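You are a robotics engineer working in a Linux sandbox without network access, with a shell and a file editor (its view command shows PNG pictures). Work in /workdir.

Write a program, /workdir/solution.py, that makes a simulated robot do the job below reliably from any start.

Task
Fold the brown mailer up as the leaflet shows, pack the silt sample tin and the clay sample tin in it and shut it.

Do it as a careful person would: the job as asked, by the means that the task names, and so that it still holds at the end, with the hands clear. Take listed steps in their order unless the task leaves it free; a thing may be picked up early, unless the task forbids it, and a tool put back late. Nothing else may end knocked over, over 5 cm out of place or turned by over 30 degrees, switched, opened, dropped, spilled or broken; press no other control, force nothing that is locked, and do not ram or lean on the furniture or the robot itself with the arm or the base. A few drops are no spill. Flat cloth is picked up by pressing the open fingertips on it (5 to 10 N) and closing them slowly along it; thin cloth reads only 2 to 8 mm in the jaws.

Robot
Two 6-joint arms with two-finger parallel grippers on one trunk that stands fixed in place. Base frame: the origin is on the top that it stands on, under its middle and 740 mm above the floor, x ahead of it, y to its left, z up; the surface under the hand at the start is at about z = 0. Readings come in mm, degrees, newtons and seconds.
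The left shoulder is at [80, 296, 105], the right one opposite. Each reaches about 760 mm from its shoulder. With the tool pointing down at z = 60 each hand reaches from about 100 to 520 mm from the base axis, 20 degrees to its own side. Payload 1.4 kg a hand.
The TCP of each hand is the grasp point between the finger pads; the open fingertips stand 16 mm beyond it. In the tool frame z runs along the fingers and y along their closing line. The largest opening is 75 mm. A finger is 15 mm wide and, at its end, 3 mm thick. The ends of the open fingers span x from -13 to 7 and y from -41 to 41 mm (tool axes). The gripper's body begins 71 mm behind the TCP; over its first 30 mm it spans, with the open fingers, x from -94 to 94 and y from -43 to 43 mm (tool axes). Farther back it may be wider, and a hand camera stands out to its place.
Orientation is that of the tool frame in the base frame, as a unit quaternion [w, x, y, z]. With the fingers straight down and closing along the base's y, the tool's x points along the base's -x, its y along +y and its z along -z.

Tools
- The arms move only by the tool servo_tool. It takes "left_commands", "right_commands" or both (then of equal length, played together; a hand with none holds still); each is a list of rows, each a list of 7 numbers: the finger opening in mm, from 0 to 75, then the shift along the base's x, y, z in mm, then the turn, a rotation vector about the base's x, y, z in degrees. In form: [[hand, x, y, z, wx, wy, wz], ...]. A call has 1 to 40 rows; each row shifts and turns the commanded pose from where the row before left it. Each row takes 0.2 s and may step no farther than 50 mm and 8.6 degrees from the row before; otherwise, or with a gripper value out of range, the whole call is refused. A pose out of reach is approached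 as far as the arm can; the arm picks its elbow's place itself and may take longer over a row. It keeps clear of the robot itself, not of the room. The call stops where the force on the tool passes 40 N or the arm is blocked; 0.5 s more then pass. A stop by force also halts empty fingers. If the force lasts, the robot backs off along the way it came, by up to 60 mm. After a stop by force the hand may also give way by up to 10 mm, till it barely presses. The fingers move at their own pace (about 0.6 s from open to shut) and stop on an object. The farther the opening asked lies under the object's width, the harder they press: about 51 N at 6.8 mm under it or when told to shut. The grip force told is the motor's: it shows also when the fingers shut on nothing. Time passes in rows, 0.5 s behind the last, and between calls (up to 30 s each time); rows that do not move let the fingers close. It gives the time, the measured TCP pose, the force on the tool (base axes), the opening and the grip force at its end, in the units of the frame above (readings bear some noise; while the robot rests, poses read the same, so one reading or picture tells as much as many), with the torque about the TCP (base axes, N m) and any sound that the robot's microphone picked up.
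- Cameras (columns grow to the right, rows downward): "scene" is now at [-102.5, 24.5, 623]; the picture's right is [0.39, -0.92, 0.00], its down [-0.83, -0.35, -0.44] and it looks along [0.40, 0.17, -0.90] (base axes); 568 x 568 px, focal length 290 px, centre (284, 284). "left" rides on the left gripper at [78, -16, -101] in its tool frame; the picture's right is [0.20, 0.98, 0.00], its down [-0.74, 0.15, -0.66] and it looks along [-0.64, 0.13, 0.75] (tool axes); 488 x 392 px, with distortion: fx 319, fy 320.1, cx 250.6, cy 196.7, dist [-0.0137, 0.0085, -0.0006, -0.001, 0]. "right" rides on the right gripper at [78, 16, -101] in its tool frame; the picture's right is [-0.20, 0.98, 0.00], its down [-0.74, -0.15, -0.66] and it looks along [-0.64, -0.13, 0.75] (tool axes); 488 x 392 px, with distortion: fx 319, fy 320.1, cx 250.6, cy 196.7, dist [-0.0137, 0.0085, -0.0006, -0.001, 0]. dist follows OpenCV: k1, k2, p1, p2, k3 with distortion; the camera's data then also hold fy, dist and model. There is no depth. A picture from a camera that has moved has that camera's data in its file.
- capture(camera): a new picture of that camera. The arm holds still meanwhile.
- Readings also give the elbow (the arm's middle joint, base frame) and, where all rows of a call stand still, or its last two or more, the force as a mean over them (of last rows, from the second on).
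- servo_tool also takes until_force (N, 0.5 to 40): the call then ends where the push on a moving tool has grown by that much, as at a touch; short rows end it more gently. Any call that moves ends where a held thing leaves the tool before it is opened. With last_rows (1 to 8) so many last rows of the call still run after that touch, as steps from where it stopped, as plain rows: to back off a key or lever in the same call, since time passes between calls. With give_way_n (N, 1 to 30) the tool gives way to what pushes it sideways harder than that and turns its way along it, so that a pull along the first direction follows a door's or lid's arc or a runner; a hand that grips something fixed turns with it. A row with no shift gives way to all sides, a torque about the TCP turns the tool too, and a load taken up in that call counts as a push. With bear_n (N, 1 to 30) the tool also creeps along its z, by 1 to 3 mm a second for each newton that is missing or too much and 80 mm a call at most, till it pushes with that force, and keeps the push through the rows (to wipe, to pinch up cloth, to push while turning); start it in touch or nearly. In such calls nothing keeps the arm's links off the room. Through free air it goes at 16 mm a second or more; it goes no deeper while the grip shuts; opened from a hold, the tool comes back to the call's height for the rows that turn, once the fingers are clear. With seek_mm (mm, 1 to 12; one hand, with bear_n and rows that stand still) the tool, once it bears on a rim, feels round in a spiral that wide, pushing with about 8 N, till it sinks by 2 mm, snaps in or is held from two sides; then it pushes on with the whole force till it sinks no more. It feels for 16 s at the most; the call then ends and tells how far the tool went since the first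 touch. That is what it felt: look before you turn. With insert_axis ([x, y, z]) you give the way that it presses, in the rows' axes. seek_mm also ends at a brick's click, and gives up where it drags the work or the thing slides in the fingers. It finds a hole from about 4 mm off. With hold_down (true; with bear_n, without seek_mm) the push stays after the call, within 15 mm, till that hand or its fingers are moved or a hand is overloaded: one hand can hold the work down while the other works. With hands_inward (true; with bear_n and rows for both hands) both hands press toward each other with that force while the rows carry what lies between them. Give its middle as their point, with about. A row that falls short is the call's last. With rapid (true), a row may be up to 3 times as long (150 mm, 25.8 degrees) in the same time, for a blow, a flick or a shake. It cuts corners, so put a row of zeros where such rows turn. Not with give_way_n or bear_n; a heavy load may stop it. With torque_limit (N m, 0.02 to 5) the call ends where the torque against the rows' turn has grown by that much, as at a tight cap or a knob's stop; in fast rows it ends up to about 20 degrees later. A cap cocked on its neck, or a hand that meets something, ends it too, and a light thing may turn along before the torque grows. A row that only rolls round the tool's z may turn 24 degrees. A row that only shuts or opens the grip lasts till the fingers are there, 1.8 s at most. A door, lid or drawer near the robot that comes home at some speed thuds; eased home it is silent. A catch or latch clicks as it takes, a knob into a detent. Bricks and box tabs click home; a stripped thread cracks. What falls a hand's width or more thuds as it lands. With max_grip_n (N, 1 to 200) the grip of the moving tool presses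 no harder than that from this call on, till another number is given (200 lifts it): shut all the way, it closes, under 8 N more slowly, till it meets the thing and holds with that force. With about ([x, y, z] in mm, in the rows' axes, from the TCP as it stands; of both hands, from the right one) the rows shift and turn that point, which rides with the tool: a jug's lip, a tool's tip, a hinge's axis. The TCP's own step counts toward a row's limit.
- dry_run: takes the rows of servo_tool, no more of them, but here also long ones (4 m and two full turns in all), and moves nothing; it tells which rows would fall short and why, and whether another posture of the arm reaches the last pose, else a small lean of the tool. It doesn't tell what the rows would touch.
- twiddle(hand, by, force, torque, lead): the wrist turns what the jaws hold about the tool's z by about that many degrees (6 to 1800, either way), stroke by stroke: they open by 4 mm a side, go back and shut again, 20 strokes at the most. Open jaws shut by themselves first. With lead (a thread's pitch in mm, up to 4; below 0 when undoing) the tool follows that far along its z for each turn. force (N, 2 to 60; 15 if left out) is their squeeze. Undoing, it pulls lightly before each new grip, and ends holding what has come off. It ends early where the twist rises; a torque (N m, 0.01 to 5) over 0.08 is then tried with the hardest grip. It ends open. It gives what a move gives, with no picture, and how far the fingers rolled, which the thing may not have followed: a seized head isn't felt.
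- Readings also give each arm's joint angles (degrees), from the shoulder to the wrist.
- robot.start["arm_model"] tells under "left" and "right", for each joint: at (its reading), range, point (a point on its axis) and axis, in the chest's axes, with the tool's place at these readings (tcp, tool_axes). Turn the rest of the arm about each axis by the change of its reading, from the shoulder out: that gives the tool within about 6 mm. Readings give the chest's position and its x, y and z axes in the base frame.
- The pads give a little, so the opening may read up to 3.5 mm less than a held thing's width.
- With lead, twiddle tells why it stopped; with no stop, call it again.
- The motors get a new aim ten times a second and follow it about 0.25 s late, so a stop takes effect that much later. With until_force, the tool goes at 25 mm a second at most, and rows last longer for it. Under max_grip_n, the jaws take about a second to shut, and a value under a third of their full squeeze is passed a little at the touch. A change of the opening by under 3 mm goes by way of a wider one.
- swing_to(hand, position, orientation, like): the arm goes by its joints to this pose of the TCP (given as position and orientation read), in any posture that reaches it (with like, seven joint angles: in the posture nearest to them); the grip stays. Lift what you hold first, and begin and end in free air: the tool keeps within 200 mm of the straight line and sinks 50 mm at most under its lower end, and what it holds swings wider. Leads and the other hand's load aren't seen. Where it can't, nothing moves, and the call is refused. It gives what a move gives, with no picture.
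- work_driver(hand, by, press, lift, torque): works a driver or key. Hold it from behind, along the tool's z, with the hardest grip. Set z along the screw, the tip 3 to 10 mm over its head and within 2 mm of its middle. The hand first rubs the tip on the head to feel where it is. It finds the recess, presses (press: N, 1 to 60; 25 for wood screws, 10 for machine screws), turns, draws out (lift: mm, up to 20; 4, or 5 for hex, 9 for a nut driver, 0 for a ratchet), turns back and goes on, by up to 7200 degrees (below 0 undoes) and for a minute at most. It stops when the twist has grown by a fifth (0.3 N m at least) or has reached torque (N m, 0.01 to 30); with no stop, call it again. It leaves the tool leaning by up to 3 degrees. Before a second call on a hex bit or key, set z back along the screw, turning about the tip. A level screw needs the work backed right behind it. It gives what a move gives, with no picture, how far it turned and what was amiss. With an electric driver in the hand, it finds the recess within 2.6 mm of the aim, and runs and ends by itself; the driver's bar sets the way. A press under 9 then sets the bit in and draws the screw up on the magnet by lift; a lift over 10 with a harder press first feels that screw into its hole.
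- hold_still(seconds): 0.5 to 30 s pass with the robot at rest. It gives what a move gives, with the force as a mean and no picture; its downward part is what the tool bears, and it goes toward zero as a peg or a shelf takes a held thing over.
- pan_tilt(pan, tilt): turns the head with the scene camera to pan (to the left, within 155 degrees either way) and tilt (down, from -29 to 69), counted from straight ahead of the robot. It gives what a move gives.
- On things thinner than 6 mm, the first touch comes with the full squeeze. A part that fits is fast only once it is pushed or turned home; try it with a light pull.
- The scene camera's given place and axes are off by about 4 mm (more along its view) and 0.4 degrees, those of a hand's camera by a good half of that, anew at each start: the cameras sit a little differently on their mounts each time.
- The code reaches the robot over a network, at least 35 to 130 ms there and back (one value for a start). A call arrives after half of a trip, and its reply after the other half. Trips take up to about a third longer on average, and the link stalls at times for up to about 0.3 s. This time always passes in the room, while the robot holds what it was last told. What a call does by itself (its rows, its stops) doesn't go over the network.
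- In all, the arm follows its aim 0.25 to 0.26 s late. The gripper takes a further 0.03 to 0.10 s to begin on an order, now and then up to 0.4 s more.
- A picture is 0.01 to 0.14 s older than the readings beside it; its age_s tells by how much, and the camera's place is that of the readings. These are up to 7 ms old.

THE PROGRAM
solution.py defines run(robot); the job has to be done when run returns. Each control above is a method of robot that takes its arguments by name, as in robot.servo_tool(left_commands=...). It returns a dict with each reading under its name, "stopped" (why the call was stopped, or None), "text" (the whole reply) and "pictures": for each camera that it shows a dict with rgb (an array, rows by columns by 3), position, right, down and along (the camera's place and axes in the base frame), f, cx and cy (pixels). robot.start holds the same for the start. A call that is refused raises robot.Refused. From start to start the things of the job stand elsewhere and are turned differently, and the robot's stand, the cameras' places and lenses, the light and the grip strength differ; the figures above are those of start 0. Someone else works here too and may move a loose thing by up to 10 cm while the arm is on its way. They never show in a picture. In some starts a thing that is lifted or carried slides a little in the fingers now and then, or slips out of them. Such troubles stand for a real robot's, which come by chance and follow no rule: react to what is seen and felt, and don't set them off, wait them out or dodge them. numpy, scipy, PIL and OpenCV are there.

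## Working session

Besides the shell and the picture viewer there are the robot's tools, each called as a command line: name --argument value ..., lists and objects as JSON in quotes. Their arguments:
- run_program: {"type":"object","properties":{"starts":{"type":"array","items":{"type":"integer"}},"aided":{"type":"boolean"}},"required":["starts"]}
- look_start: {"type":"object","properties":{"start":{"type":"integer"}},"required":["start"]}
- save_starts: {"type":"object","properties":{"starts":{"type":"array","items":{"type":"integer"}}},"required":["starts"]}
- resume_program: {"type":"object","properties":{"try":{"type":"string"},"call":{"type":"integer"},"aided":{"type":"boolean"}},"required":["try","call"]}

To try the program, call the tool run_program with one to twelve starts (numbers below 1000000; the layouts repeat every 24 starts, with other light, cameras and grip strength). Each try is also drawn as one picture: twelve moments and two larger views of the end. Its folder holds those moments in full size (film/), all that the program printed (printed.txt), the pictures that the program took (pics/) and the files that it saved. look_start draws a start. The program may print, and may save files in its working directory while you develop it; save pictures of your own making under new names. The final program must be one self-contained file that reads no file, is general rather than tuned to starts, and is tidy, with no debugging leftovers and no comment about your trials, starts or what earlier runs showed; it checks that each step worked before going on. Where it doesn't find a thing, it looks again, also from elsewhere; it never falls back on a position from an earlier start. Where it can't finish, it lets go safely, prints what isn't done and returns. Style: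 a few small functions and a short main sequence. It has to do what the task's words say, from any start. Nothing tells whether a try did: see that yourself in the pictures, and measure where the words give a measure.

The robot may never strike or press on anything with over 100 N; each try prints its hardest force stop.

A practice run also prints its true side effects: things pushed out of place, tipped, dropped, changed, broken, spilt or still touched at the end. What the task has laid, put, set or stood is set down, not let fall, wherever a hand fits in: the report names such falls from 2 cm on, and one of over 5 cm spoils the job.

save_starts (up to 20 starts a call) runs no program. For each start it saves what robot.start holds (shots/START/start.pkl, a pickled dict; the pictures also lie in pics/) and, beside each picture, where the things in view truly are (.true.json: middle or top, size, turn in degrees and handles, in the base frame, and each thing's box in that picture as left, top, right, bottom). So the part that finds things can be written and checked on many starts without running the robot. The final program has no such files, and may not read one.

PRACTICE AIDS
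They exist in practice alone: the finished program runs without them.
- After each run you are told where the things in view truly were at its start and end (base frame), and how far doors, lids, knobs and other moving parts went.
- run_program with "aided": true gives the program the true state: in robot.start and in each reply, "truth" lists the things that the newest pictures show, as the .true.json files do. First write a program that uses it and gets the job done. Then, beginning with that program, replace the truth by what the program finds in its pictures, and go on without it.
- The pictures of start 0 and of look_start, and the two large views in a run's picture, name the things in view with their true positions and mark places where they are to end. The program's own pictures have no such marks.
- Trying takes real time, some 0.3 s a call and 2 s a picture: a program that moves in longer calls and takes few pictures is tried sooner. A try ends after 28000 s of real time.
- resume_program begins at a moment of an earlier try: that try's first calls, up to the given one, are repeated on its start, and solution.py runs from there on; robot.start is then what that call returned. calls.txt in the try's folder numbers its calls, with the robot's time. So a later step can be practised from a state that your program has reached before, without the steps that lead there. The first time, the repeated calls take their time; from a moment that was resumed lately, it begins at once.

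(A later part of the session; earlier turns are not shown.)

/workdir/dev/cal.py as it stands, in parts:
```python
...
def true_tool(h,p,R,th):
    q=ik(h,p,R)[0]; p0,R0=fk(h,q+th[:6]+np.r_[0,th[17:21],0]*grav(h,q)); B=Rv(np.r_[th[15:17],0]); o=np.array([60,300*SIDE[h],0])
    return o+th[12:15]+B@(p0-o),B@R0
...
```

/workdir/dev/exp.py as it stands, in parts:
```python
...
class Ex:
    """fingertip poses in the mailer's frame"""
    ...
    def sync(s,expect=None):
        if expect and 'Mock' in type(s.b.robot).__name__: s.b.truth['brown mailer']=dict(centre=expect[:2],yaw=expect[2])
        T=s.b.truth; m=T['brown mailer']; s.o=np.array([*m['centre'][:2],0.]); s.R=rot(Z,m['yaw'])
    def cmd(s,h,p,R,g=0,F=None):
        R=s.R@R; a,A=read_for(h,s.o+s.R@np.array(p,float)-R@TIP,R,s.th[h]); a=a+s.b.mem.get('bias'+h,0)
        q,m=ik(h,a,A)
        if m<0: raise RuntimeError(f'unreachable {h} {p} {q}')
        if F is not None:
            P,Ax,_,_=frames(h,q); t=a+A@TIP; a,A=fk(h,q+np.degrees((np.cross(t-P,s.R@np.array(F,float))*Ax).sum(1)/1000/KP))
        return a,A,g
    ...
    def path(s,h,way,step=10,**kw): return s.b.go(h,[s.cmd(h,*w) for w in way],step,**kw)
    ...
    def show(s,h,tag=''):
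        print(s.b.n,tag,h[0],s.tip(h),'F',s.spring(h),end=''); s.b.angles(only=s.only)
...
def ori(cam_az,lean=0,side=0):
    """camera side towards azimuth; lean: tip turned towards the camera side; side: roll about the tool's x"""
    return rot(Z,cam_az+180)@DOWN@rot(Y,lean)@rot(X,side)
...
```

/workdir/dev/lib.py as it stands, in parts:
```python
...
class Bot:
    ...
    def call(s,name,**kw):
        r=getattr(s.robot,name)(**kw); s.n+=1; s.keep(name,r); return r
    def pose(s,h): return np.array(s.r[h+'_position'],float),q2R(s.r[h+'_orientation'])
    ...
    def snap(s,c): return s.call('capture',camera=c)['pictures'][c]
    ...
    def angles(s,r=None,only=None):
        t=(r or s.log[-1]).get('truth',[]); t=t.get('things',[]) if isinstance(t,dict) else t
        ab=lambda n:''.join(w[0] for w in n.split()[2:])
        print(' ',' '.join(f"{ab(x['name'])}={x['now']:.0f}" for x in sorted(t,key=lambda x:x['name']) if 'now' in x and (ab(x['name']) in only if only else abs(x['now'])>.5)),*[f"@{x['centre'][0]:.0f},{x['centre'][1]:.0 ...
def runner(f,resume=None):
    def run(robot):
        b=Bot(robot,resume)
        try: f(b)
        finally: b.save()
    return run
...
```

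resume_program --try "012_start18" --call 14 --aided true

```text
start 18: the program ran to its end; ended at 53 s after 19 calls; force stops 0; side effects: none; picture: runs/014_start18/film.png
truly, at the start (base frame, mm): brown mailer middle [149.0, 2.0, 2.0], turned -61.0 degrees; silt sample tin middle [273.0, 283.0, 12.0], turned -64.0 degrees; brown mailer inside top [152.0, 4.0, 3.0], turned -61.0 degrees; clay sample tin middle [274.0, -199.0, 12.0], turned -17.0 degrees; brown mailer tuck flap middle [357.0, 117.0, 2.0], turned to -0.0 degrees (shut 90.0, open 0.0); brown mailer left lid wing middle [244.0, 165.0, 2.0], turned to 0.0 degrees (shut 90.0, open 0.0); brown mailer right inner wall middle [234.0, -153.0, 2.0], turned to 0.0 degrees (shut 90.0, open 0.0); brown mailer lid middle [290.0, 80.0, 2.0], turned to -0.0 degrees (shut 90.0, open 0.0); brown mailer right wall top middle [220.0, -126.0, 2.0], turned to 0.0 degrees (shut 90.0, open 0.0); mailer leaflet middle [522.0, 22.0, 133.0], turned -93.0 degrees; brown mailer right back ear middle [271.0, -54.0, 2.0], turned to 0.0 degrees (shut 90.0, open 0.0); brown mailer right outer wall middle [205.0, -99.0, 2.0], turned to -0.0 degrees (shut 90.0, open 0.0); brown mailer left back ear middle [167.0, 136.0, 2.0], turned to 0.0 degrees (shut 90.0, open 0.0); brown mailer right lid wing middle [338.0, -5.0, 2.0], turned to 0.0 degrees (shut 90.0, open 0.0); brown mailer back wall middle [220.0, 42.0, 2.0], turned to -0.0 degrees (shut 90.0, open 0.0); brown mailer right front ear middle [131.0, -131.0, 2.0], turned to -0.0 degrees (shut 90.0, open 0.0)
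truly, at the end (base frame, mm): brown mailer middle [140.0, 71.0, 2.0], turned -75.0 degrees; brown mailer inside top [144.0, 72.0, 3.0], turned -75.0 degrees; clay sample tin middle [274.0, -199.0, 12.0], turned -17.0 degrees; brown mailer right wall top middle [177.0, -72.0, 2.0], turned to 1.2 degrees (shut 90.0, open 0.0); brown mailer right inner wall middle [184.0, -101.0, 3.0], turned to 0.9 degrees (shut 90.0, open 0.0); brown mailer right outer wall middle [169.0, -42.0, 2.0], turned to -0.0 degrees (shut 90.0, open 0.0); brown mailer right front ear middle [90.0, -55.0, 2.0], turned to 0.1 degrees (shut 90.0, open 0.0); brown mailer back wall middle [219.0, 91.0, 2.0], turned to 0.0 degrees (shut 90.0, open 0.0); brown mailer right lid wing middle [321.0, 17.0, 2.0], turned to 0.1 degrees (shut 90.0, open 0.0); brown mailer front wall middle [61.0, 50.0, 2.0], turned to 0.3 degrees (shut 90.0, open 0.0); brown mailer lid middle [296.0, 111.0, 2.0], turned to -0.0 degrees (shut 90.0, open 0.0); brown mailer left outer wall middle [111.0, 183.0, 2.0], turned to 0.0 degrees (shut 90.0, open 0.0); brown mailer left back ear middle [190.0, 196.0, 2.0], turned to 0.1 degrees (shut 90.0, open 0.0); brown mailer left front ear middle [35.0, 156.0, 2.0], turned to 0.1 degrees (shut 90.0, open 0.0); brown mailer tuck flap middle [370.0, 130.0, 2.0], turned to 0.2 degrees (shut 90.0, open 0.0); brown mailer left wall top middle [103.0, 213.0, 2.0], turned to 0.0 degrees (shut 90.0, open 0.0)
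truly, parts that move: brown mailer tuck flap turns from 90 (shut) to 0 (open) degrees: -0 at the start, -0 to 0.2 on the way, 0.2 at the end; brown mailer left lid wing turns from 90 (shut) to 0 (open) degrees: 0 at the start, 0 to 0.1 on the way, 0.1 at the end; brown mailer right inner wall turns from 90 (shut) to 0 (open) degrees: 0 at the start, 0 to 0.9 on the way, 0.9 at the end; brown mailer lid turns from 90 (shut) to 0 (open) degrees: -0 at the start, -0 to -0 on the way, -0 at the end; brown mailer right wall top turns from 90 (shut) to 0 (open) degrees: 0 at the start, 0 to 1.3 on the way, 1.2 at the end; brown mailer right back ear turns from 90 (shut) to 0 (open) degrees: 0 at the start, 0 to 0.1 on the way, 0.1 at the end; brown mailer right outer wall turns from 90 (shut) to 0 (open) degrees: -0 at the start, -0.1 to -0 on the way, -0 at the end; brown mailer left back ear turns from 90 (shut) to 0 (open) degrees: 0 at the start, 0 to 0.1 on the way, 0.1 at the end
18  l [172.   -1.    8.2] F [-0.2  0.1 -1.7]  riw=0 row=-0 rwt=1 @140,71,2 -75 t0
19  l [172.9   0.3  -0. ] F [ 0.1 -0.  -6.6]  riw=0 row=-0 rwt=1 @140,71,2 -75 t0
[-0.29, -0.04, 0.0]
20 71 -3 gap 70.5 0.0 [0.28, 0.11, -0.04] l [173.9   0.6   0.1] F [-0.3 -0.2 -6.6]  riw=0 row=-0 rwt=1 @140,71,2 -75 t0
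21 67 -3 gap 66.4 0.2 [0.25, 0.06, -0.03] l [172.3   1.6   0.1] F [-0.3 -0.2 -7. ]  riw=0 row=-0 rwt=1 @140,71,2 -75 t0
22 64 -1 gap 65.0 2.9 [0.27, 0.05, -0.03] l [171.5   1.3   1. ] F [-0.2 -0.  -6.2]  riw=0 row=-0 rwt=1 @140,71,2 -75 t0
23 61 4 gap 60.8 0.1 [0.2, 0.01, 0.02] l [171.6   2.1   3.9] F [ 0.1 -0.  -6.5]  riw=1 row=-0 rwt=1 @140,72,2 -75 t0
25 58 12 gap 57.7 0.1 [0.2, 0.04, 0.03] l [169.6   1.9   7.5] F [ 0.7  0.2 -6.6]  riw=1 row=-0 rwt=1 @140,71,2 -75 t0
26 55 24 gap 54.3 0.1 [0.28, 0.02, 0.07] l [166.2   0.7  12. ] F [ 1.4  0.3 -7.6]  riw=1 row=-0 rwt=1 @140,71,2 -75 t0
27 52 40 gap 52.0 0.0 [0.25, 0.03, 0.03] l [161.5   0.   17. ] F [ 2.4 -0.1 -8. ]  riw=1 row=-0 rwt=1 @140,70,2 -75 t0
28 49 55 gap 48.6 0.1 [-0.03, -0.04, -0.01] l [158.3   0.5  21.1] F [-1.7  0.2 -4.9]  riw=1 row=-0 rwt=1 @140,68,2 -75 t0
30  l [165.3  -1.1  31.5] F [-3.9  1.2 -5.2]  riw=1 row=-0 rwt=1 @140,68,2 -75 t0
31  l [157.3   1.6  75. ] F [-5.4  1.1  4.3]  riw=1 row=-0 rwt=1 @140,71,2 -75 t0
  riw=1 rwt=1 @140,71,2 -75 t0
```

```bash
cd /workdir; cat > solution.py <<'E'
import sys; sys.path.insert(0,'/workdir/dev')
from exp import *
def main(b):
    x=Ex(b); h='left'; R0=ori(-90); x.only=['riw','rwt','row']
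    def P(a,g,t,dz=0,F=None,ask=None):
        T=rot(Y,-t); return np.array([a,0,3+3*max(0,np.sin(np.radians(t)))+dz])+T@X*g/2,T@R0,g if ask is None else ask,F
    def tell(t): x.show(h,f'{t} gap {b.r["left_finger_gap"]} {b.r["left_grip_force"]} {b.r["left_ft_torque"]}')
    for sq,N in ((4,12),(6,14),(2.5,10)):
        F=(0,0,-N)
        x.path(h,[P(140,68,-3,8)]);x.path(h,[P(140,68,-3,0,F)],3); tell('press')
        x.path(h,[P(140,62,-3,0,F,0)]*4,3,max_grip_n=sq); tell('shut'); g=b.r['left_finger_gap']; b.snap(h)
        for t in (-1,2,6,12):
            x.path(h,[P(202-g,g,t,0,F,0)],1); tell(t)
        if b.truth['right inner wall']['now']>6: break
        x.path(h,[P(140,68,0,20)],max_grip_n=200)
    else: return
    b.snap(h)
    for t in (20,30,45,55):
        x.path(h,[P(202-g,g,t,0,F,0)],2); tell(t)
    b.snap(h)
    x.path(h,[P(202-g,g,55,0,F,75)]*2,5); tell('open')
    x.path(h,[P(135,75,55,40)],10); x.show(h)
    b.call('hold_still',seconds=5); b.angles(); b.snap(h)
run=runner(main,('014_start18',18))
E
python3 dev/mock.py 014_start18 18 2>&1 | tail -3
```

```text
 
mock time 50 calls 45
```

resume_program --try "014_start18" --call 18 --aided true

```text
start 18: the program ran to its end; ended at 60 s after 18 calls; force stops 0; side effects: none; picture: runs/015_start18/film.png
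truly, at the start (base frame, mm): brown mailer middle [149.0, 2.0, 2.0], turned -61.0 degrees; silt sample tin middle [273.0, 283.0, 12.0], turned -64.0 degrees; brown mailer inside top [152.0, 4.0, 3.0], turned -61.0 degrees; clay sample tin middle [274.0, -199.0, 12.0], turned -17.0 degrees; brown mailer tuck flap middle [357.0, 117.0, 2.0], turned to -0.0 degrees (shut 90.0, open 0.0); brown mailer left lid wing middle [244.0, 165.0, 2.0], turned to 0.0 degrees (shut 90.0, open 0.0); brown mailer right inner wall middle [234.0, -153.0, 2.0], turned to 0.0 degrees (shut 90.0, open 0.0); brown mailer lid middle [290.0, 80.0, 2.0], turned to -0.0 degrees (shut 90.0, open 0.0); brown mailer right wall top middle [220.0, -126.0, 2.0], turned to 0.0 degrees (shut 90.0, open 0.0); mailer leaflet middle [522.0, 22.0, 133.0], turned -93.0 degrees; brown mailer right back ear middle [271.0, -54.0, 2.0], turned to 0.0 degrees (shut 90.0, open 0.0); brown mailer right outer wall middle [205.0, -99.0, 2.0], turned to -0.0 degrees (shut 90.0, open 0.0); brown mailer left back ear middle [167.0, 136.0, 2.0], turned to 0.0 degrees (shut 90.0, open 0.0); brown mailer right lid wing middle [338.0, -5.0, 2.0], turned to 0.0 degrees (shut 90.0, open 0.0); brown mailer back wall middle [220.0, 42.0, 2.0], turned to -0.0 degrees (shut 90.0, open 0.0); brown mailer right front ear middle [131.0, -131.0, 2.0], turned to -0.0 degrees (shut 90.0, open 0.0)
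truly, at the end (base frame, mm): brown mailer middle [136.0, 88.0, 2.0], turned -76.0 degrees; brown mailer inside top [140.0, 89.0, 3.0], turned -76.0 degrees; clay sample tin middle [274.0, -199.0, 12.0], turned -17.0 degrees; brown mailer right inner wall middle [178.0, -84.0, 2.0], turned to -0.2 degrees (shut 90.0, open 0.0); brown mailer right wall top middle [171.0, -55.0, 2.0], turned to 0.8 degrees (shut 90.0, open 0.0); brown mailer right outer wall middle [164.0, -25.0, 2.0], turned to -0.0 degrees (shut 90.0, open 0.0); brown mailer right front ear middle [84.0, -37.0, 2.0], turned to 0.1 degrees (shut 90.0, open 0.0); brown mailer back wall middle [215.0, 107.0, 2.0], turned to -0.0 degrees (shut 90.0, open 0.0); brown mailer front wall middle [57.0, 68.0, 2.0], turned to 0.2 degrees (shut 90.0, open 0.0); brown mailer lid middle [293.0, 126.0, 2.0], turned to 0.0 degrees (shut 90.0, open 0.0); brown mailer left outer wall middle [108.0, 200.0, 2.0], turned to -0.0 degrees (shut 90.0, open 0.0); brown mailer left back ear middle [188.0, 212.0, 2.0], turned to 0.1 degrees (shut 90.0, open 0.0); brown mailer left front ear middle [32.0, 174.0, 2.0], turned to 0.1 degrees (shut 90.0, open 0.0); brown mailer left wall top middle [101.0, 230.0, 2.0], turned to 0.0 degrees (shut 90.0, open 0.0); mailer leaflet middle [522.0, 22.0, 133.0], turned -93.0 degrees; brown mailer left inner wall middle [93.0, 260.0, 2.0], turned to 0.0 degrees (shut 90.0, open 0.0)
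truly, parts that move: brown mailer tuck flap turns from 90 (shut) to 0 (open) degrees: -0 at the start, -0 to 0.2 on the way, 0.2 at the end; brown mailer left lid wing turns from 90 (shut) to 0 (open) degrees: 0 at the start, 0 to 0.1 on the way, 0.1 at the end; brown mailer right inner wall turns from 90 (shut) to 0 (open) degrees: 0 at the start, -0.2 to 8.2 on the way, -0.2 at the end; brown mailer lid turns from 90 (shut) to 0 (open) degrees: -0 at the start, -0 to -0 on the way, 0 at the end; brown mailer right wall top turns from 90 (shut) to 0 (open) degrees: 0 at the start, 0 to 8.9 on the way, 0.8 at the end; brown mailer right back ear turns from 90 (shut) to 0 (open) degrees: 0 at the start, 0 to 0.1 on the way, 0.1 at the end; brown mailer right outer wall turns from 90 (shut) to 0 (open) degrees: -0 at the start, -0.1 to -0 on the way, -0 at the end; brown mailer left back ear turns from 90 (shut) to 0 (open) degrees: 0 at the start, 0 to 0.1 on the way, 0.1 at the end
20 press gap 67.7 0.1 [0.29, 0.05, -0.06] l [175.3   3.4  -0.4] F [ -0.3  -0.3 -10.9]  riw=0 row=-0 rwt=1 @140,71,2 -75 t0
21 shut gap 60.5 5.4 [0.2, 0.06, -0.06] l [173.9   2.4  -0.3] F [ -0.3  -0.2 -10.5]  riw=0 row=-0 rwt=1 @140,71,2 -75 t0
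23 -1 gap 60.5 5.2 [0.31, 0.08, -0.08] l [174.1   2.6   0.5] F [  0.2  -0.3 -10.1]  riw=1 row=-0 rwt=2 @140,71,2 -75 t0
24 2 gap 60.5 4.5 [0.3, 0.07, -0.1] l [173.6   3.4   2.6] F [ -0.1  -0.4 -10.7]  riw=3 row=-0 rwt=4 @140,71,2 -75 t0
25 6 gap 60.2 3.8 [0.32, 0.07, -0.06] l [172.8   3.4   4.3] F [ 0.1 -0.5 -9.6]  riw=5 row=-0 rwt=6 @140,71,2 -75 t0
26 12 gap 60.1 2.8 [0.34, 0.03, -0.02] l [171.7   3.1   7.4] F [ 0.1 -0.3 -9.1]  riw=8 row=-0 rwt=9 @140,71,2 -75 t0
28 20 gap 42.4 0.1 [0.1, 0.02, 0.0] l [165.7   3.5   8.5] F [-1.1  0.1 -5.6]  riw=-0 row=-0 rwt=0 @140,71,2 -75 t0
29 30 gap 10.5 0.1 [-0.02, 0.0, 0.03] l [151.8   3.    5.3] F [-0.4 -0.2 -2.3]  riw=-0 row=-0 rwt=0 @140,70,2 -75 t0
30 45 gap 0.0 20.6 [0.03, -0.01, 0.01] l [142.6   2.6   2. ] F [-3.8  0.2  3. ]  riw=-0 row=-0 rwt=0 @139,72,2 -75 t0
31 55 gap 0.0 20.5 [0.01, -0.02, 0.01] l [139.5   2.7   1.8] F [-1.7 -0.5  0.5]  riw=-0 row=-0 rwt=0 @139,75,2 -75 t0
33 open gap 74.1 0.1 [0.22, -0.04, 0.01] l [158.7   1.6  29.2] F [ -1.1  -0.3 -10.4]  riw=-0 row=-0 rwt=1 @139,75,2 -75 t0
34  l [158.1   1.7  76.5] F [-5.3  0.6  4.4]  riw=-0 row=-0 rwt=1 @136,88,2 -76 t0
  rwt=1 @136,88,2 -76 t0
```

```bash
cd /workdir; python3 dev/mont.py -c 2 -s 1.5 -i 0,1
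```

```text
/workdir/runs/015_start18 2
```

View /tmp/m.png

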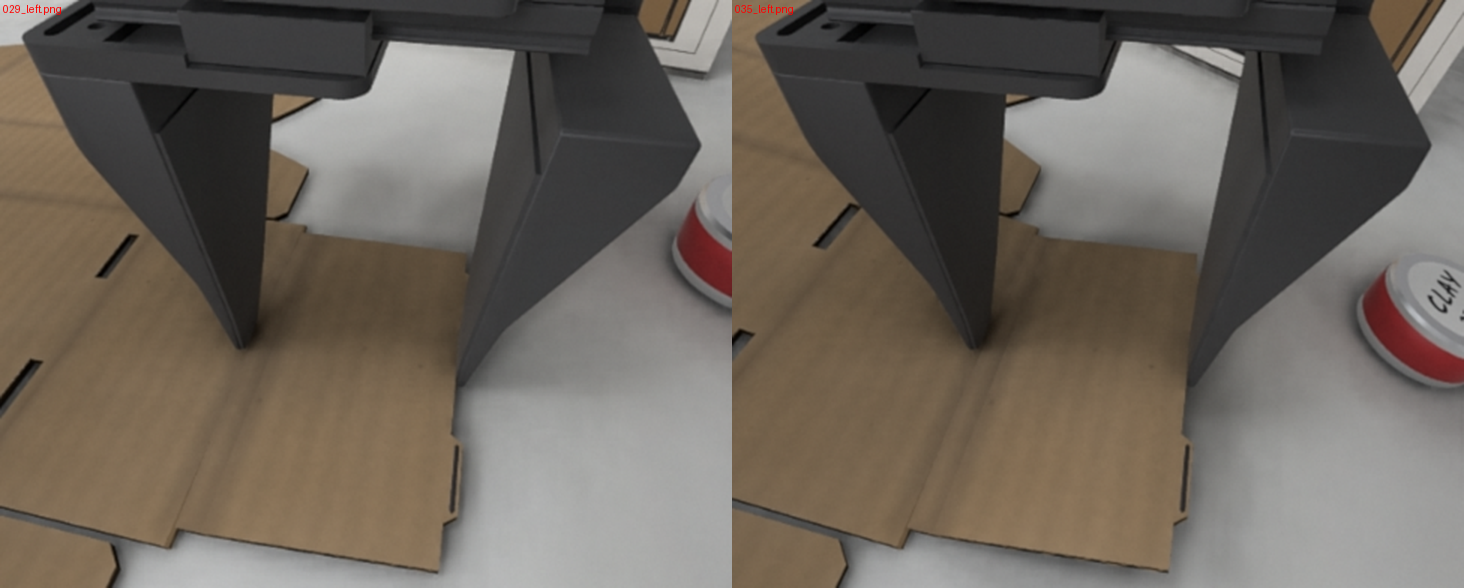

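```bash
cd /workdir; cat > solution.py <<'E'
import sys; sys.path.insert(0,'/workdir/dev')
from exp import *
def main(b):
    x=Ex(b); h='left'; R0=ori(-90); x.only=['riw','rwt','row']
    def P(a,g,t,dz=0,F=None,ask=None):
        T=rot(Y,-t); return np.array([a,0,3+3*max(0,np.sin(np.radians(t)))+dz])+T@X*g/2,T@R0,g if ask is None else ask,F
    def tell(t): x.show(h,f'{t} gap {b.r["left_finger_gap"]} {b.r["left_grip_force"]} {b.r["left_ft_torque"]}')
    for sq,N in ((7.5,16),(11,20),(5.5,14)):
        F=(0,0,-N); x.sync()
        x.path(h,[P(140,68,-3,8)]);x.path(h,[P(140,68,-3,0,F)],3); tell('press')
        x.path(h,[P(140,62,-3,0,F,0)]*4,3,max_grip_n=sq); tell('shut'); g=b.r['left_finger_gap']
        for t in (0,4,8,12,16,20,25,30,37,45,55):
            x.path(h,[P(202-g,g,t,0,np.multiply(F,1-t/120),0)],1); tell(t)
            if b.r['left_finger_gap']<25 or (t>6 and b.truth['right inner wall']['now']<2): break
        else: break
        b.go(h,[(b.pose(h)[0]+[0,0,5],b.pose(h)[1],75),(b.pose(h)[0]+[0,0,30],b.pose(h)[1],75)],max_grip_n=200); b.angles()
    else: return
    b.snap(h)
    b.go(h,[(*b.cmd[h],75),(b.pose(h)[0]+[0,0,5],b.pose(h)[1],75),(b.pose(h)[0]+[0,0,50],b.pose(h)[1],75)],max_grip_n=200); b.angles()
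    b.call('hold_still',seconds=5); b.angles(); b.snap(h)
run=runner(main,('014_start18',18))
E
python3 dev/mock.py 014_start18 18 2>&1 | tail -3
```

```text
 
mock time 35 calls 33
```

resume_program --try "014_start18" --call 18 --aided true

```text
start 18: the program ran to its end; ended at 82 s after 30 calls; force stops 0; side effects: none; picture: runs/016_start18/film.png
truly, at the start (base frame, mm): brown mailer middle [149.0, 2.0, 2.0], turned -61.0 degrees; silt sample tin middle [273.0, 283.0, 12.0], turned -64.0 degrees; brown mailer inside top [152.0, 4.0, 3.0], turned -61.0 degrees; clay sample tin middle [274.0, -199.0, 12.0], turned -17.0 degrees; brown mailer tuck flap middle [357.0, 117.0, 2.0], turned to -0.0 degrees (shut 90.0, open 0.0); brown mailer left lid wing middle [244.0, 165.0, 2.0], turned to 0.0 degrees (shut 90.0, open 0.0); brown mailer right inner wall middle [234.0, -153.0, 2.0], turned to 0.0 degrees (shut 90.0, open 0.0); brown mailer lid middle [290.0, 80.0, 2.0], turned to -0.0 degrees (shut 90.0, open 0.0); brown mailer right wall top middle [220.0, -126.0, 2.0], turned to 0.0 degrees (shut 90.0, open 0.0); mailer leaflet middle [522.0, 22.0, 133.0], turned -93.0 degrees; brown mailer right back ear middle [271.0, -54.0, 2.0], turned to 0.0 degrees (shut 90.0, open 0.0); brown mailer right outer wall middle [205.0, -99.0, 2.0], turned to -0.0 degrees (shut 90.0, open 0.0); brown mailer left back ear middle [167.0, 136.0, 2.0], turned to 0.0 degrees (shut 90.0, open 0.0); brown mailer right lid wing middle [338.0, -5.0, 2.0], turned to 0.0 degrees (shut 90.0, open 0.0); brown mailer back wall middle [220.0, 42.0, 2.0], turned to -0.0 degrees (shut 90.0, open 0.0); brown mailer right front ear middle [131.0, -131.0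, 2.0], turned to -0.0 degrees (shut 90.0, open 0.0)
truly, at the end (base frame, mm): brown mailer middle [131.0, 92.0, 2.0], turned -75.0 degrees; silt sample tin middle [273.0, 283.0, 12.0], turned -64.0 degrees; brown mailer inside top [135.0, 93.0, 3.0], turned -75.0 degrees; clay sample tin middle [274.0, -199.0, 12.0], turned -17.0 degrees; brown mailer right inner wall middle [178.0, -79.0, 2.0], turned to -0.3 degrees (shut 90.0, open 0.0); brown mailer right wall top middle [170.0, -50.0, 2.0], turned to 0.4 degrees (shut 90.0, open 0.0); brown mailer right outer wall middle [161.0, -20.0, 2.0], turned to -0.0 degrees (shut 90.0, open 0.0); brown mailer right back ear middle [237.0, 8.0, 2.0], turned to 0.2 degrees (shut 90.0, open 0.0); brown mailer right front ear middle [82.0, -34.0, 2.0], turned to 0.2 degrees (shut 90.0, open 0.0); brown mailer right lid wing middle [313.0, 41.0, 2.0], turned to 0.1 degrees (shut 90.0, open 0.0); brown mailer back wall middle [210.0, 114.0, 2.0], turned to -0.0 degrees (shut 90.0, open 0.0); brown mailer front wall middle [53.0, 71.0, 2.0], turned to 0.2 degrees (shut 90.0, open 0.0); brown mailer lid middle [287.0, 135.0, 2.0], turned to 0.0 degrees (shut 90.0, open 0.0); brown mailer left outer wall middle [101.0, 204.0, 2.0], turned to 0.0 degrees (shut 90.0, open 0.0); brown mailer left back ear middle [180.0, 218.0, 2.0], turned to 0.1 degrees (shut 90.0, open 0.0); brown mailer tuck flap middle [360.0, 155.0, 2.0], turned to 0.2 degrees (shut 90.0, open 0.0)
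truly, parts that move: brown mailer tuck flap turns from 90 (shut) to 0 (open) degrees: -0 at the start, -0 to 0.2 on the way, 0.2 at the end; brown mailer left lid wing turns from 90 (shut) to 0 (open) degrees: 0 at the start, 0 to 0.1 on the way, 0.1 at the end; brown mailer right inner wall turns from 90 (shut) to 0 (open) degrees: 0 at the start, -0.5 to 11.1 on the way, -0.3 at the end; brown mailer lid turns from 90 (shut) to 0 (open) degrees: -0 at the start, -0 to -0 on the way, 0 at the end; brown mailer right wall top turns from 90 (shut) to 0 (open) degrees: 0 at the start, 0 to 11.3 on the way, 0.4 at the end; brown mailer right back ear turns from 90 (shut) to 0 (open) degrees: 0 at the start, 0 to 0.2 on the way, 0.2 at the end; brown mailer right outer wall turns from 90 (shut) to 0 (open) degrees: -0 at the start, -0.2 to -0 on the way, -0 at the end; brown mailer left back ear turns from 90 (shut) to 0 (open) degrees: 0 at the start, 0 to 0.1 on the way, 0.1 at the end
 riw=4 row=-0 rwt=5 @140,70,2 -75 t0
24 8 gap 61.4 7.3 [0.37, 0.09, -0.05] l [171.9   2.5   5.1] F [ -0.8   0.  -11.2]  riw=7 row=-0 rwt=7 @140,70,2 -75 t0
25 12 gap 61.1 5.7 [0.37, 0.11, 0.01] l [171.    3.4   7.3] F [ -0.7  -0.2 -10.8]  riw=9 row=-0 rwt=9 @140,70,2 -75 t0
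26 16 gap 60.8 5.0 [0.38, 0.05, -0.05] l [169.8   3.8   9. ] F [-1.  -0.4 -9.2]  riw=11 row=-0 rwt=11 @140,70,2 -75 t0
27 20 gap 39.5 0.0 [0.02, 0.05, -0.01] l [164.8   2.5   8. ] F [-2.2  0.3 -4.8]  riw=-0 row=-0 rwt=1 @140,70,2 -75 t0
  rwt=1 @136,77,2 -75 t0
30 press gap 67.3 0.0 [-0.52, -0.08, 0.0] l [175.    2.9  -1.8] F [ -0.1   0.2 -16.6]  riw=-0 row=-0 rwt=1 @136,77,2 -75 t0
31 shut gap 62.4 13.4 [0.52, 0.22, -0.18] l [174.2   2.5  -1.3] F [ -0.3   0.2 -16.9]  riw=-0 row=-0 rwt=1 @136,75,2 -75 t0
32 0 gap 62.1 12.6 [0.59, 0.09, -0.08] l [173.5   3.    0.3] F [ -0.2   0.2 -16.8]  riw=1 row=-0 rwt=2 @136,75,2 -75 t0
33 4 gap 62.1 11.8 [0.54, 0.08, -0.11] l [172.7   4.4   2.5] F [ -0.6  -0.1 -15.9]  riw=4 row=-0 rwt=4 @136,75,2 -75 t0
34 8 gap 61.9 10.8 [0.51, 0.06, -0.05] l [171.7   3.9   4.5] F [ -0.9   0.1 -14.3]  riw=7 row=-0 rwt=6 @136,75,2 -75 t0
35 12 gap 61.6 9.0 [0.45, 0.05, -0.05] l [170.6   3.8   6.8] F [ -0.9  -0.1 -13.5]  riw=9 row=-0 rwt=8 @136,75,2 -75 t0
36 16 gap 61.4 7.4 [0.43, 0.04, -0.04] l [169.1   4.5   8.9] F [ -1.4   0.1 -12.9]  riw=11 row=-0 rwt=11 @136,75,2 -75 t0
37 20 gap 47.5 0.0 [0.12, 0.01, -0.04] l [166.7   3.5   8.7] F [-3.5  0.7 -7.8]  riw=-0 row=-0 rwt=0 @136,76,2 -74 t0
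   @134,82,2 -75 t0
40 press gap 67.7 0.1 [-0.43, -0.1, 0.04] l [174.1   3.6  -0.5] F [ -0.1  -0.5 -12.7]  riw=-0 row=-0 rwt=0 @134,82,2 -75 t0
41 shut gap 62.9 4.1 [0.44, 0.06, -0.1] l [173.7   3.2  -0.2] F [ -1.   -0.5 -12.2]  riw=0 row=-0 rwt=1 @134,81,2 -75 t0
42 0 gap 62.8 3.2 [0.43, 0.13, -0.13] l [173.3   3.2   1.2] F [ -0.7  -0.3 -12. ]  riw=2 row=-0 rwt=3 @134,81,2 -75 t0
43 4 gap 60.1 6.6 [0.36, 0.07, -0.11] l [173.5   4.    3.3] F [ -0.5  -0.4 -11. ]  riw=4 row=-0 rwt=4 @134,81,2 -75 t0
44 8 gap 59.9 5.3 [0.33, 0.06, -0.08] l [172.6   3.8   5.8] F [ -0.9  -0.4 -10. ]  riw=6 row=-0 rwt=7 @134,81,2 -75 t0
45 12 gap 59.7 4.7 [0.27, 0.05, -0.03] l [171.7   4.2   7.7] F [-1.2 -0.3 -8.6]  riw=8 row=-0 rwt=9 @134,81,2 -75 t0
46 16 gap 59.5 3.8 [0.27, 0.08, 0.01] l [170.8   3.9   9.8] F [-1.9 -0.1 -7.4]  riw=11 row=-0 rwt=11 @134,81,2 -75 t0
47 20 gap 35.4 0.0 [0.01, 0.04, -0.01] l [161.7   4.2   7.5] F [-1.5  0.1 -4.2]  riw=-0 row=-0 rwt=0 @133,82,2 -74 t0
   @131,92,2 -75 t0
```

```bash
cd /workdir; cat > solution.py <<'E'
import sys; sys.path.insert(0,'/workdir/dev')
from exp import *
def main(b):
    x=Ex(b); h='left'; R0=ori(-90); x.only=['riw','rwt','row']
    def P(a,g,t,dz=0,F=None,ask=None):
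        T=rot(Y,-t); return np.array([a,0,3+3*max(0,np.sin(np.radians(t)))+dz])+T@X*g/2,T@R0,g if ask is None else ask,F
    def tell(t): x.show(h,f'{t} gap {b.r["left_finger_gap"]} {b.r["left_grip_force"]}')
    for sq,N,T in ((7.5,14,[8,0,0,0,0,0,0,0]),(7.5,14,[28,0,0]),(7.5,14,[50,0,0])):
        F=(0,0,-N); x.sync()
        x.path(h,[P(140,68,-3,8)]);x.path(h,[P(140,68,-3,0,F)],3)
        x.path(h,[P(140,62,-3,0,F,0)]*4,3,max_grip_n=sq); tell('shut'); g=b.r['left_finger_gap']
        for t in T:
            if t: x.path(h,[P(202-g,g,a,0,np.multiply(F,1-a/120),0) for a in np.linspace(-3,t,2+t//7)[1:]],30)
            else: b.call('hold_still',seconds=1)
            tell(t)
            if b.r['left_finger_gap']<25 or b.truth['right inner wall']['now']<2: break
        p,R=b.pose(h); b.go(h,[(p+[0,0,5],R,75),(p+[0,0,30],R,75)],max_grip_n=200); b.angles()
run=runner(main,('014_start18',18))
E
python3 dev/mock.py 014_start18 18 2>&1 | tail -3
```

```text
  MOCK call 32 {'table left': (-2.0, 7)}
  MOCK call 33 {'table left': (-21.7, 0)} 
mock time 21 calls 33
```

resume_program --try "014_start18" --call 18 --aided true

```text
start 18: the program ran to its end; ended at 69 s after 23 calls; force stops 0; side effects: none; picture: runs/017_start18/film.png
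truly, at the start (base frame, mm): brown mailer middle [149.0, 2.0, 2.0], turned -61.0 degrees; silt sample tin middle [273.0, 283.0, 12.0], turned -64.0 degrees; brown mailer inside top [152.0, 4.0, 3.0], turned -61.0 degrees; clay sample tin middle [274.0, -199.0, 12.0], turned -17.0 degrees; brown mailer tuck flap middle [357.0, 117.0, 2.0], turned to -0.0 degrees (shut 90.0, open 0.0); brown mailer left lid wing middle [244.0, 165.0, 2.0], turned to 0.0 degrees (shut 90.0, open 0.0); brown mailer right inner wall middle [234.0, -153.0, 2.0], turned to 0.0 degrees (shut 90.0, open 0.0); brown mailer lid middle [290.0, 80.0, 2.0], turned to -0.0 degrees (shut 90.0, open 0.0); brown mailer right wall top middle [220.0, -126.0, 2.0], turned to 0.0 degrees (shut 90.0, open 0.0); mailer leaflet middle [522.0, 22.0, 133.0], turned -93.0 degrees; brown mailer right back ear middle [271.0, -54.0, 2.0], turned to 0.0 degrees (shut 90.0, open 0.0); brown mailer right outer wall middle [205.0, -99.0, 2.0], turned to -0.0 degrees (shut 90.0, open 0.0); brown mailer left back ear middle [167.0, 136.0, 2.0], turned to 0.0 degrees (shut 90.0, open 0.0); brown mailer right lid wing middle [338.0, -5.0, 2.0], turned to 0.0 degrees (shut 90.0, open 0.0); brown mailer back wall middle [220.0, 42.0, 2.0], turned to -0.0 degrees (shut 90.0, open 0.0); brown mailer right front ear middle [131.0, -131.0, 2.0], turned to -0.0 degrees (shut 90.0, open 0.0)
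truly, at the end (base frame, mm): brown mailer middle [135.0, 92.0, 2.0], turned -76.0 degrees; brown mailer inside top [139.0, 93.0, 3.0], turned -76.0 degrees; clay sample tin middle [274.0, -199.0, 12.0], turned -17.0 degrees; brown mailer right wall top middle [172.0, -50.0, 2.0], turned to 0.1 degrees (shut 90.0, open 0.0); brown mailer right inner wall middle [179.0, -79.0, 4.0], turned to 4.9 degrees (shut 90.0, open 0.0); brown mailer right outer wall middle [164.0, -20.0, 2.0], turned to -0.0 degrees (shut 90.0, open 0.0); brown mailer right back ear middle [240.0, 7.0, 2.0], turned to 0.1 degrees (shut 90.0, open 0.0); brown mailer right front ear middle [85.0, -33.0, 2.0], turned to 0.2 degrees (shut 90.0, open 0.0); brown mailer right lid wing middle [317.0, 38.0, 2.0], turned to 0.1 degrees (shut 90.0, open 0.0); brown mailer back wall middle [215.0, 112.0, 2.0], turned to -0.0 degrees (shut 90.0, open 0.0); brown mailer front wall middle [57.0, 72.0, 2.0], turned to 0.2 degrees (shut 90.0, open 0.0); brown mailer lid middle [292.0, 132.0, 2.0], turned to -0.0 degrees (shut 90.0, open 0.0); brown mailer left outer wall middle [107.0, 204.0, 2.0], turned to -0.0 degrees (shut 90.0, open 0.0); brown mailer left back ear middle [186.0, 217.0, 2.0], turned to 0.1 degrees (shut 90.0, open 0.0); brown mailer left front ear middle [31.0, 177.0, 2.0], turned to 0.1 degrees (shut 90.0, open 0.0); brown mailer tuck flap middle [366.0, 151.0, 2.0], turned to 0.2 degrees (shut 90.0, open 0.0)
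truly, parts that move: brown mailer tuck flap turns from 90 (shut) to 0 (open) degrees: -0 at the start, -0 to 0.2 on the way, 0.2 at the end; brown mailer left lid wing turns from 90 (shut) to 0 (open) degrees: 0 at the start, 0 to 0.1 on the way, 0.1 at the end; brown mailer right inner wall turns from 90 (shut) to 0 (open) degrees: 0 at the start, -0.2 to 7 on the way, 4.9 at the end; brown mailer lid turns from 90 (shut) to 0 (open) degrees: -0 at the start, -0 to -0 on the way, -0 at the end; brown mailer right wall top turns from 90 (shut) to 0 (open) degrees: 0 at the start, 0 to 6.9 on the way, 0.1 at the end; brown mailer right back ear turns from 90 (shut) to 0 (open) degrees: 0 at the start, 0 to 0.1 on the way, 0.1 at the end; brown mailer right outer wall turns from 90 (shut) to 0 (open) degrees: -0 at the start, -0.1 to -0 on the way, -0 at the end; brown mailer left back ear turns from 90 (shut) to 0 (open) degrees: 0 at the start, 0 to 0.1 on the way, 0.1 at the end
21 shut gap 61.5 10.4 l [173.6   2.8  -0.3] F [ -0.5  -0.4 -12.3]  riw=0 row=-0 rwt=1 @140,70,2 -75 t0
22 8 gap 61.1 8.0 l [171.9   2.9   5.4] F [-0.7 -0.4 -9.8]  riw=7 row=-0 rwt=7 @140,70,2 -75 t0
23 0 gap 61.0 7.4 l [171.8   2.9   5.4] F [-0.8 -0.4 -9.6]  riw=7 row=-0 rwt=7 @140,70,2 -75 t0
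24 0 gap 61.0 7.4 l [171.8   2.9   5.4] F [-0.8 -0.4 -9.6]  riw=7 row=-0 rwt=7 @140,70,2 -75 t0
25 0 gap 60.8 6.6 l [171.8   2.9   5.4] F [-0.8 -0.4 -9.6]  riw=7 row=-0 rwt=7 @140,70,2 -75 t0
26 0 gap 60.8 7.1 l [171.8   2.9   5.3] F [-0.8 -0.4 -9.7]  riw=7 row=-0 rwt=7 @140,70,2 -75 t0
27 0 gap 60.8 6.8 l [171.8   2.9   5.3] F [-0.8 -0.4 -9.7]  riw=7 row=-0 rwt=7 @140,70,2 -75 t0
28 0 gap 60.8 7.1 l [171.8   2.8   5.3] F [-0.8 -0.4 -9.6]  riw=7 row=-0 rwt=7 @140,70,2 -75 t0
29 0 gap 60.8 6.7 l [171.8   2.8   5.4] F [-0.9 -0.3 -9.6]  riw=7 row=-0 rwt=7 @140,70,2 -75 t0
  rwt=1 @140,71,2 -75 t0
33 shut gap 60.8 7.6 l [174.1   3.3  -0.2] F [ -0.6  -0.6 -12.6]  riw=0 row=-0 rwt=1 @140,70,2 -75 t0
34 28 gap 42.2 0.1 l [160.2   3.4  11.2] F [-0.7 -0.6 -5.3]  riw=-0 row=-0 rwt=0 @138,74,2 -75 t0
   @137,80,2 -75 t0
38 shut gap 56.2 14.6 l [175.7   3.8  -0.2] F [ -0.7  -0.7 -12.6]  riw=1 row=-0 rwt=0 @137,80,2 -75 t0
39 50 gap 26.3 0.0 l [152.3   1.9  12.5] F [ 1.4 -1.1 -3.8]  riw=5 row=-0 rwt=0 @136,83,2 -75 t0
40 0 gap 0.0 8.2 l [147.    2.4   6.1] F [ 3.5 -1.1 -3.4]  riw=5 row=-0 rwt=0 @136,84,2 -75 t0
  riw=5 @135,92,2 -76 t0
```

```bash
cd /workdir; cat > solution.py <<'E'
import sys; sys.path.insert(0,'/workdir/dev')
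from exp import *
def main(b):
    x=Ex(b); h='left'; R0=ori(-90); x.only=['riw','rwt','row']
    def P(a,g,t,dz=0,F=None,ask=None):
        T=rot(Y,-t); return np.array([a,0,3+3*max(0,np.sin(np.radians(t)))+dz])+T@X*g/2,T@R0,g if ask is None else ask,F
    def tell(t):
        T=b.log[-1]['truth']; x.show(h,f'{t} gap {b.r["left_finger_gap"]} {b.r["left_grip_force"]} tilt {np.degrees(np.arcsin(-true_tool(h,*b.pose(h),x.th[h])[1][2,1])):.1f}')
    sq,N=9,16
    F=(0,0,-N)
    x.path(h,[P(140,68,-3,8)]);x.path(h,[P(140,68,-3,0,F)],3)
    x.path(h,[P(140,62,-3,0,F,0)]*4,3,max_grip_n=sq); tell('shut'); g=b.r['left_finger_gap']
    for t in (2,6,10,13,15,16,17,18,19,20,21,22,24,26,28,30,33,36,40,45):
        x.path(h,[P(202-g,g,t,0,F,0)],1); tell(t)
        if t in(2,15,17,19,22,30): b.snap(h)
        if b.r['left_finger_gap']<25 or (t>6 and b.truth['right inner wall']['now']<2): break
    p,R=b.pose(h); b.go(h,[(p+[0,0,5],R,75),(p+[0,0,30],R,75)],max_grip_n=200); b.angles()
run=runner(main,('014_start18',18))
E
python3 dev/mock.py 014_start18 18 2>&1 | tail -3
```

```text
    T=b.log[-1]['truth']; x.show(h,f'{t} gap {b.r["left_finger_gap"]} {b.r["left_grip_force"]} tilt {np.degrees(np.arcsin(-true_tool(h,*b.pose(h),x.th[h])[1][2,1])):.1f}')
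      ~~~~~~~~~^^^^^^^^^
KeyError: 'truth'
```

resume_program --try "014_start18" --call 18 --aided true

```text
start 18: the program ran to its end; ended at 48 s after 11 calls; force stops 0; side effects: none; picture: runs/018_start18/film.png
truly, at the start (base frame, mm): brown mailer middle [149.0, 2.0, 2.0], turned -61.0 degrees; silt sample tin middle [273.0, 283.0, 12.0], turned -64.0 degrees; brown mailer inside top [152.0, 4.0, 3.0], turned -61.0 degrees; clay sample tin middle [274.0, -199.0, 12.0], turned -17.0 degrees; brown mailer tuck flap middle [357.0, 117.0, 2.0], turned to -0.0 degrees (shut 90.0, open 0.0); brown mailer left lid wing middle [244.0, 165.0, 2.0], turned to 0.0 degrees (shut 90.0, open 0.0); brown mailer right inner wall middle [234.0, -153.0, 2.0], turned to 0.0 degrees (shut 90.0, open 0.0); brown mailer lid middle [290.0, 80.0, 2.0], turned to -0.0 degrees (shut 90.0, open 0.0); brown mailer right wall top middle [220.0, -126.0, 2.0], turned to 0.0 degrees (shut 90.0, open 0.0); mailer leaflet middle [522.0, 22.0, 133.0], turned -93.0 degrees; brown mailer right back ear middle [271.0, -54.0, 2.0], turned to 0.0 degrees (shut 90.0, open 0.0); brown mailer right outer wall middle [205.0, -99.0, 2.0], turned to -0.0 degrees (shut 90.0, open 0.0); brown mailer left back ear middle [167.0, 136.0, 2.0], turned to 0.0 degrees (shut 90.0, open 0.0); brown mailer right lid wing middle [338.0, -5.0, 2.0], turned to 0.0 degrees (shut 90.0, open 0.0); brown mailer back wall middle [220.0, 42.0, 2.0], turned to -0.0 degrees (shut 90.0, open 0.0); brown mailer right front ear middle [131.0, -131.0, 2.0], turned to -0.0 degrees (shut 90.0, open 0.0)
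truly, at the end (base frame, mm): brown mailer middle [139.0, 71.0, 2.0], turned -75.0 degrees; silt sample tin middle [273.0, 283.0, 12.0], turned -64.0 degrees; brown mailer inside top [143.0, 72.0, 3.0], turned -75.0 degrees; clay sample tin middle [274.0, -199.0, 12.0], turned -17.0 degrees; brown mailer right inner wall middle [185.0, -100.0, 2.0], turned to -0.2 degrees (shut 90.0, open 0.0); brown mailer right wall top middle [177.0, -71.0, 2.0], turned to 1.0 degrees (shut 90.0, open 0.0); brown mailer right outer wall middle [169.0, -41.0, 2.0], turned to -0.0 degrees (shut 90.0, open 0.0); brown mailer right back ear middle [245.0, -13.0, 2.0], turned to 0.1 degrees (shut 90.0, open 0.0); brown mailer right front ear middle [90.0, -54.0, 2.0], turned to 0.1 degrees (shut 90.0, open 0.0); brown mailer right lid wing middle [321.0, 19.0, 2.0], turned to 0.1 degrees (shut 90.0, open 0.0); brown mailer back wall middle [218.0, 92.0, 2.0], turned to 0.0 degrees (shut 90.0, open 0.0); brown mailer front wall middle [61.0, 50.0, 2.0], turned to 0.2 degrees (shut 90.0, open 0.0); brown mailer lid middle [295.0, 113.0, 2.0], turned to -0.0 degrees (shut 90.0, open 0.0); brown mailer left outer wall middle [109.0, 183.0, 2.0], turned to 0.0 degrees (shut 90.0, open 0.0); brown mailer left back ear middle [189.0, 197.0, 2.0], turned to 0.1 degrees (shut 90.0, open 0.0); brown mailer left front ear middle [34.0, 155.0, 2.0], turned to 0.1 degrees (shut 90.0, open 0.0)
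truly, parts that move: brown mailer tuck flap turns from 90 (shut) to 0 (open) degrees: -0 at the start, -0 to 0.2 on the way, 0.2 at the end; brown mailer left lid wing turns from 90 (shut) to 0 (open) degrees: 0 at the start, 0 to 0.1 on the way, 0.1 at the end; brown mailer right inner wall turns from 90 (shut) to 0 (open) degrees: 0 at the start, -0.2 to 9.4 on the way, -0.2 at the end; brown mailer lid turns from 90 (shut) to 0 (open) degrees: -0 at the start, -0 to -0 on the way, -0 at the end; brown mailer right wall top turns from 90 (shut) to 0 (open) degrees: 0 at the start, 0 to 9.5 on the way, 1 at the end; brown mailer right back ear turns from 90 (shut) to 0 (open) degrees: 0 at the start, 0 to 0.1 on the way, 0.1 at the end; brown mailer right outer wall turns from 90 (shut) to 0 (open) degrees: -0 at the start, -0.1 to -0 on the way, -0 at the end; brown mailer left back ear turns from 90 (shut) to 0 (open) degrees: 0 at the start, 0 to 0.1 on the way, 0.1 at the end
21 shut gap 61.8 9.9 tilt -2.9 l [173.9   3.4  -0.8] F [  0.2  -0.4 -14.3]  riw=0 row=-0 rwt=1 @140,70,2 -75 t0
22 2 gap 61.6 8.6 tilt 2.3 l [173.    3.7   1.7] F [ -0.5  -0.2 -13.1]  riw=3 row=-0 rwt=4 @140,70,2 -75 t0
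24 6 gap 61.4 7.7 tilt 6.3 l [172.5   3.9   4.2] F [ -0.7  -0.2 -13.2]  riw=6 row=-0 rwt=6 @140,70,2 -75 t0
25 10 gap 61.2 6.5 tilt 9.6 l [171.5   2.6   5.5] F [ -0.4   0.  -11.2]  riw=8 row=-0 rwt=8 @140,70,2 -75 t0
26 13 gap 61.1 5.8 tilt 12.6 l [170.8   2.8   7.3] F [ -0.6   0.2 -11.4]  riw=9 row=-0 rwt=10 @140,70,2 -75 t0
27 15 gap 39.6 0.0 tilt 13.6 l [165.1   3.    5.5] F [-0.9  0.3 -8.8]  riw=-0 row=-0 rwt=1 @140,70,2 -75 t0
  rwt=1 @139,71,2 -75 t0
```

```bash
cd /workdir; cat > solution.py <<'E'
import sys; sys.path.insert(0,'/workdir/dev')
from exp import *
def main(b):
    x=Ex(b); h='left'; R0=ori(-90); x.only=['riw','rwt','row']
    def P(a,g,t,dz=0,F=None,ask=None):
        T=rot(Y,-t); return np.array([a,0,3+3*max(0,np.sin(np.radians(t)))+dz])+T@X*g/2,T@R0,g if ask is None else ask,F
    def tell(t): x.show(h,f'{t} gap {b.r["left_finger_gap"]} {b.r["left_grip_force"]} tilt {np.degrees(np.arcsin(-true_tool(h,*b.pose(h),x.th[h])[1][2,1])):.1f} {b.r["left_ft_torque"][0]}')
    F=(0,0,-14)
    x.path(h,[P(130,75,-3,8)]);x.path(h,[P(130,75,-3,0,F)],3)
    x.path(h,[P(133,69,-3,0,F,67)],3); tell('shut')
    for g,t in ((67,2),(63.9,8),(63.9,13),(60.8,20),(60.8,25),(57.7,32),(54.6,38),(51.5,44),(48.4,50),(45.3,56)):
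        x.path(h,[P(min(144,201-g),g+1,t,0,np.multiply(F,1-t/150),g)],30); tell((g,t))
        if (t>6 and b.truth['right inner wall']['now']<2): break
    b.snap(h)
    p,R=b.pose(h); b.go(h,[(p+[0,0,5],R,75),(p+[0,0,50],R,75)]); b.angles()
    b.call('hold_still',seconds=5); b.angles(); b.snap(h)
run=runner(main,('014_start18',18))
E
python3 dev/mock.py 014_start18 18 2>&1 | tail -3
```

```text
 
mock time 6 calls 27
```

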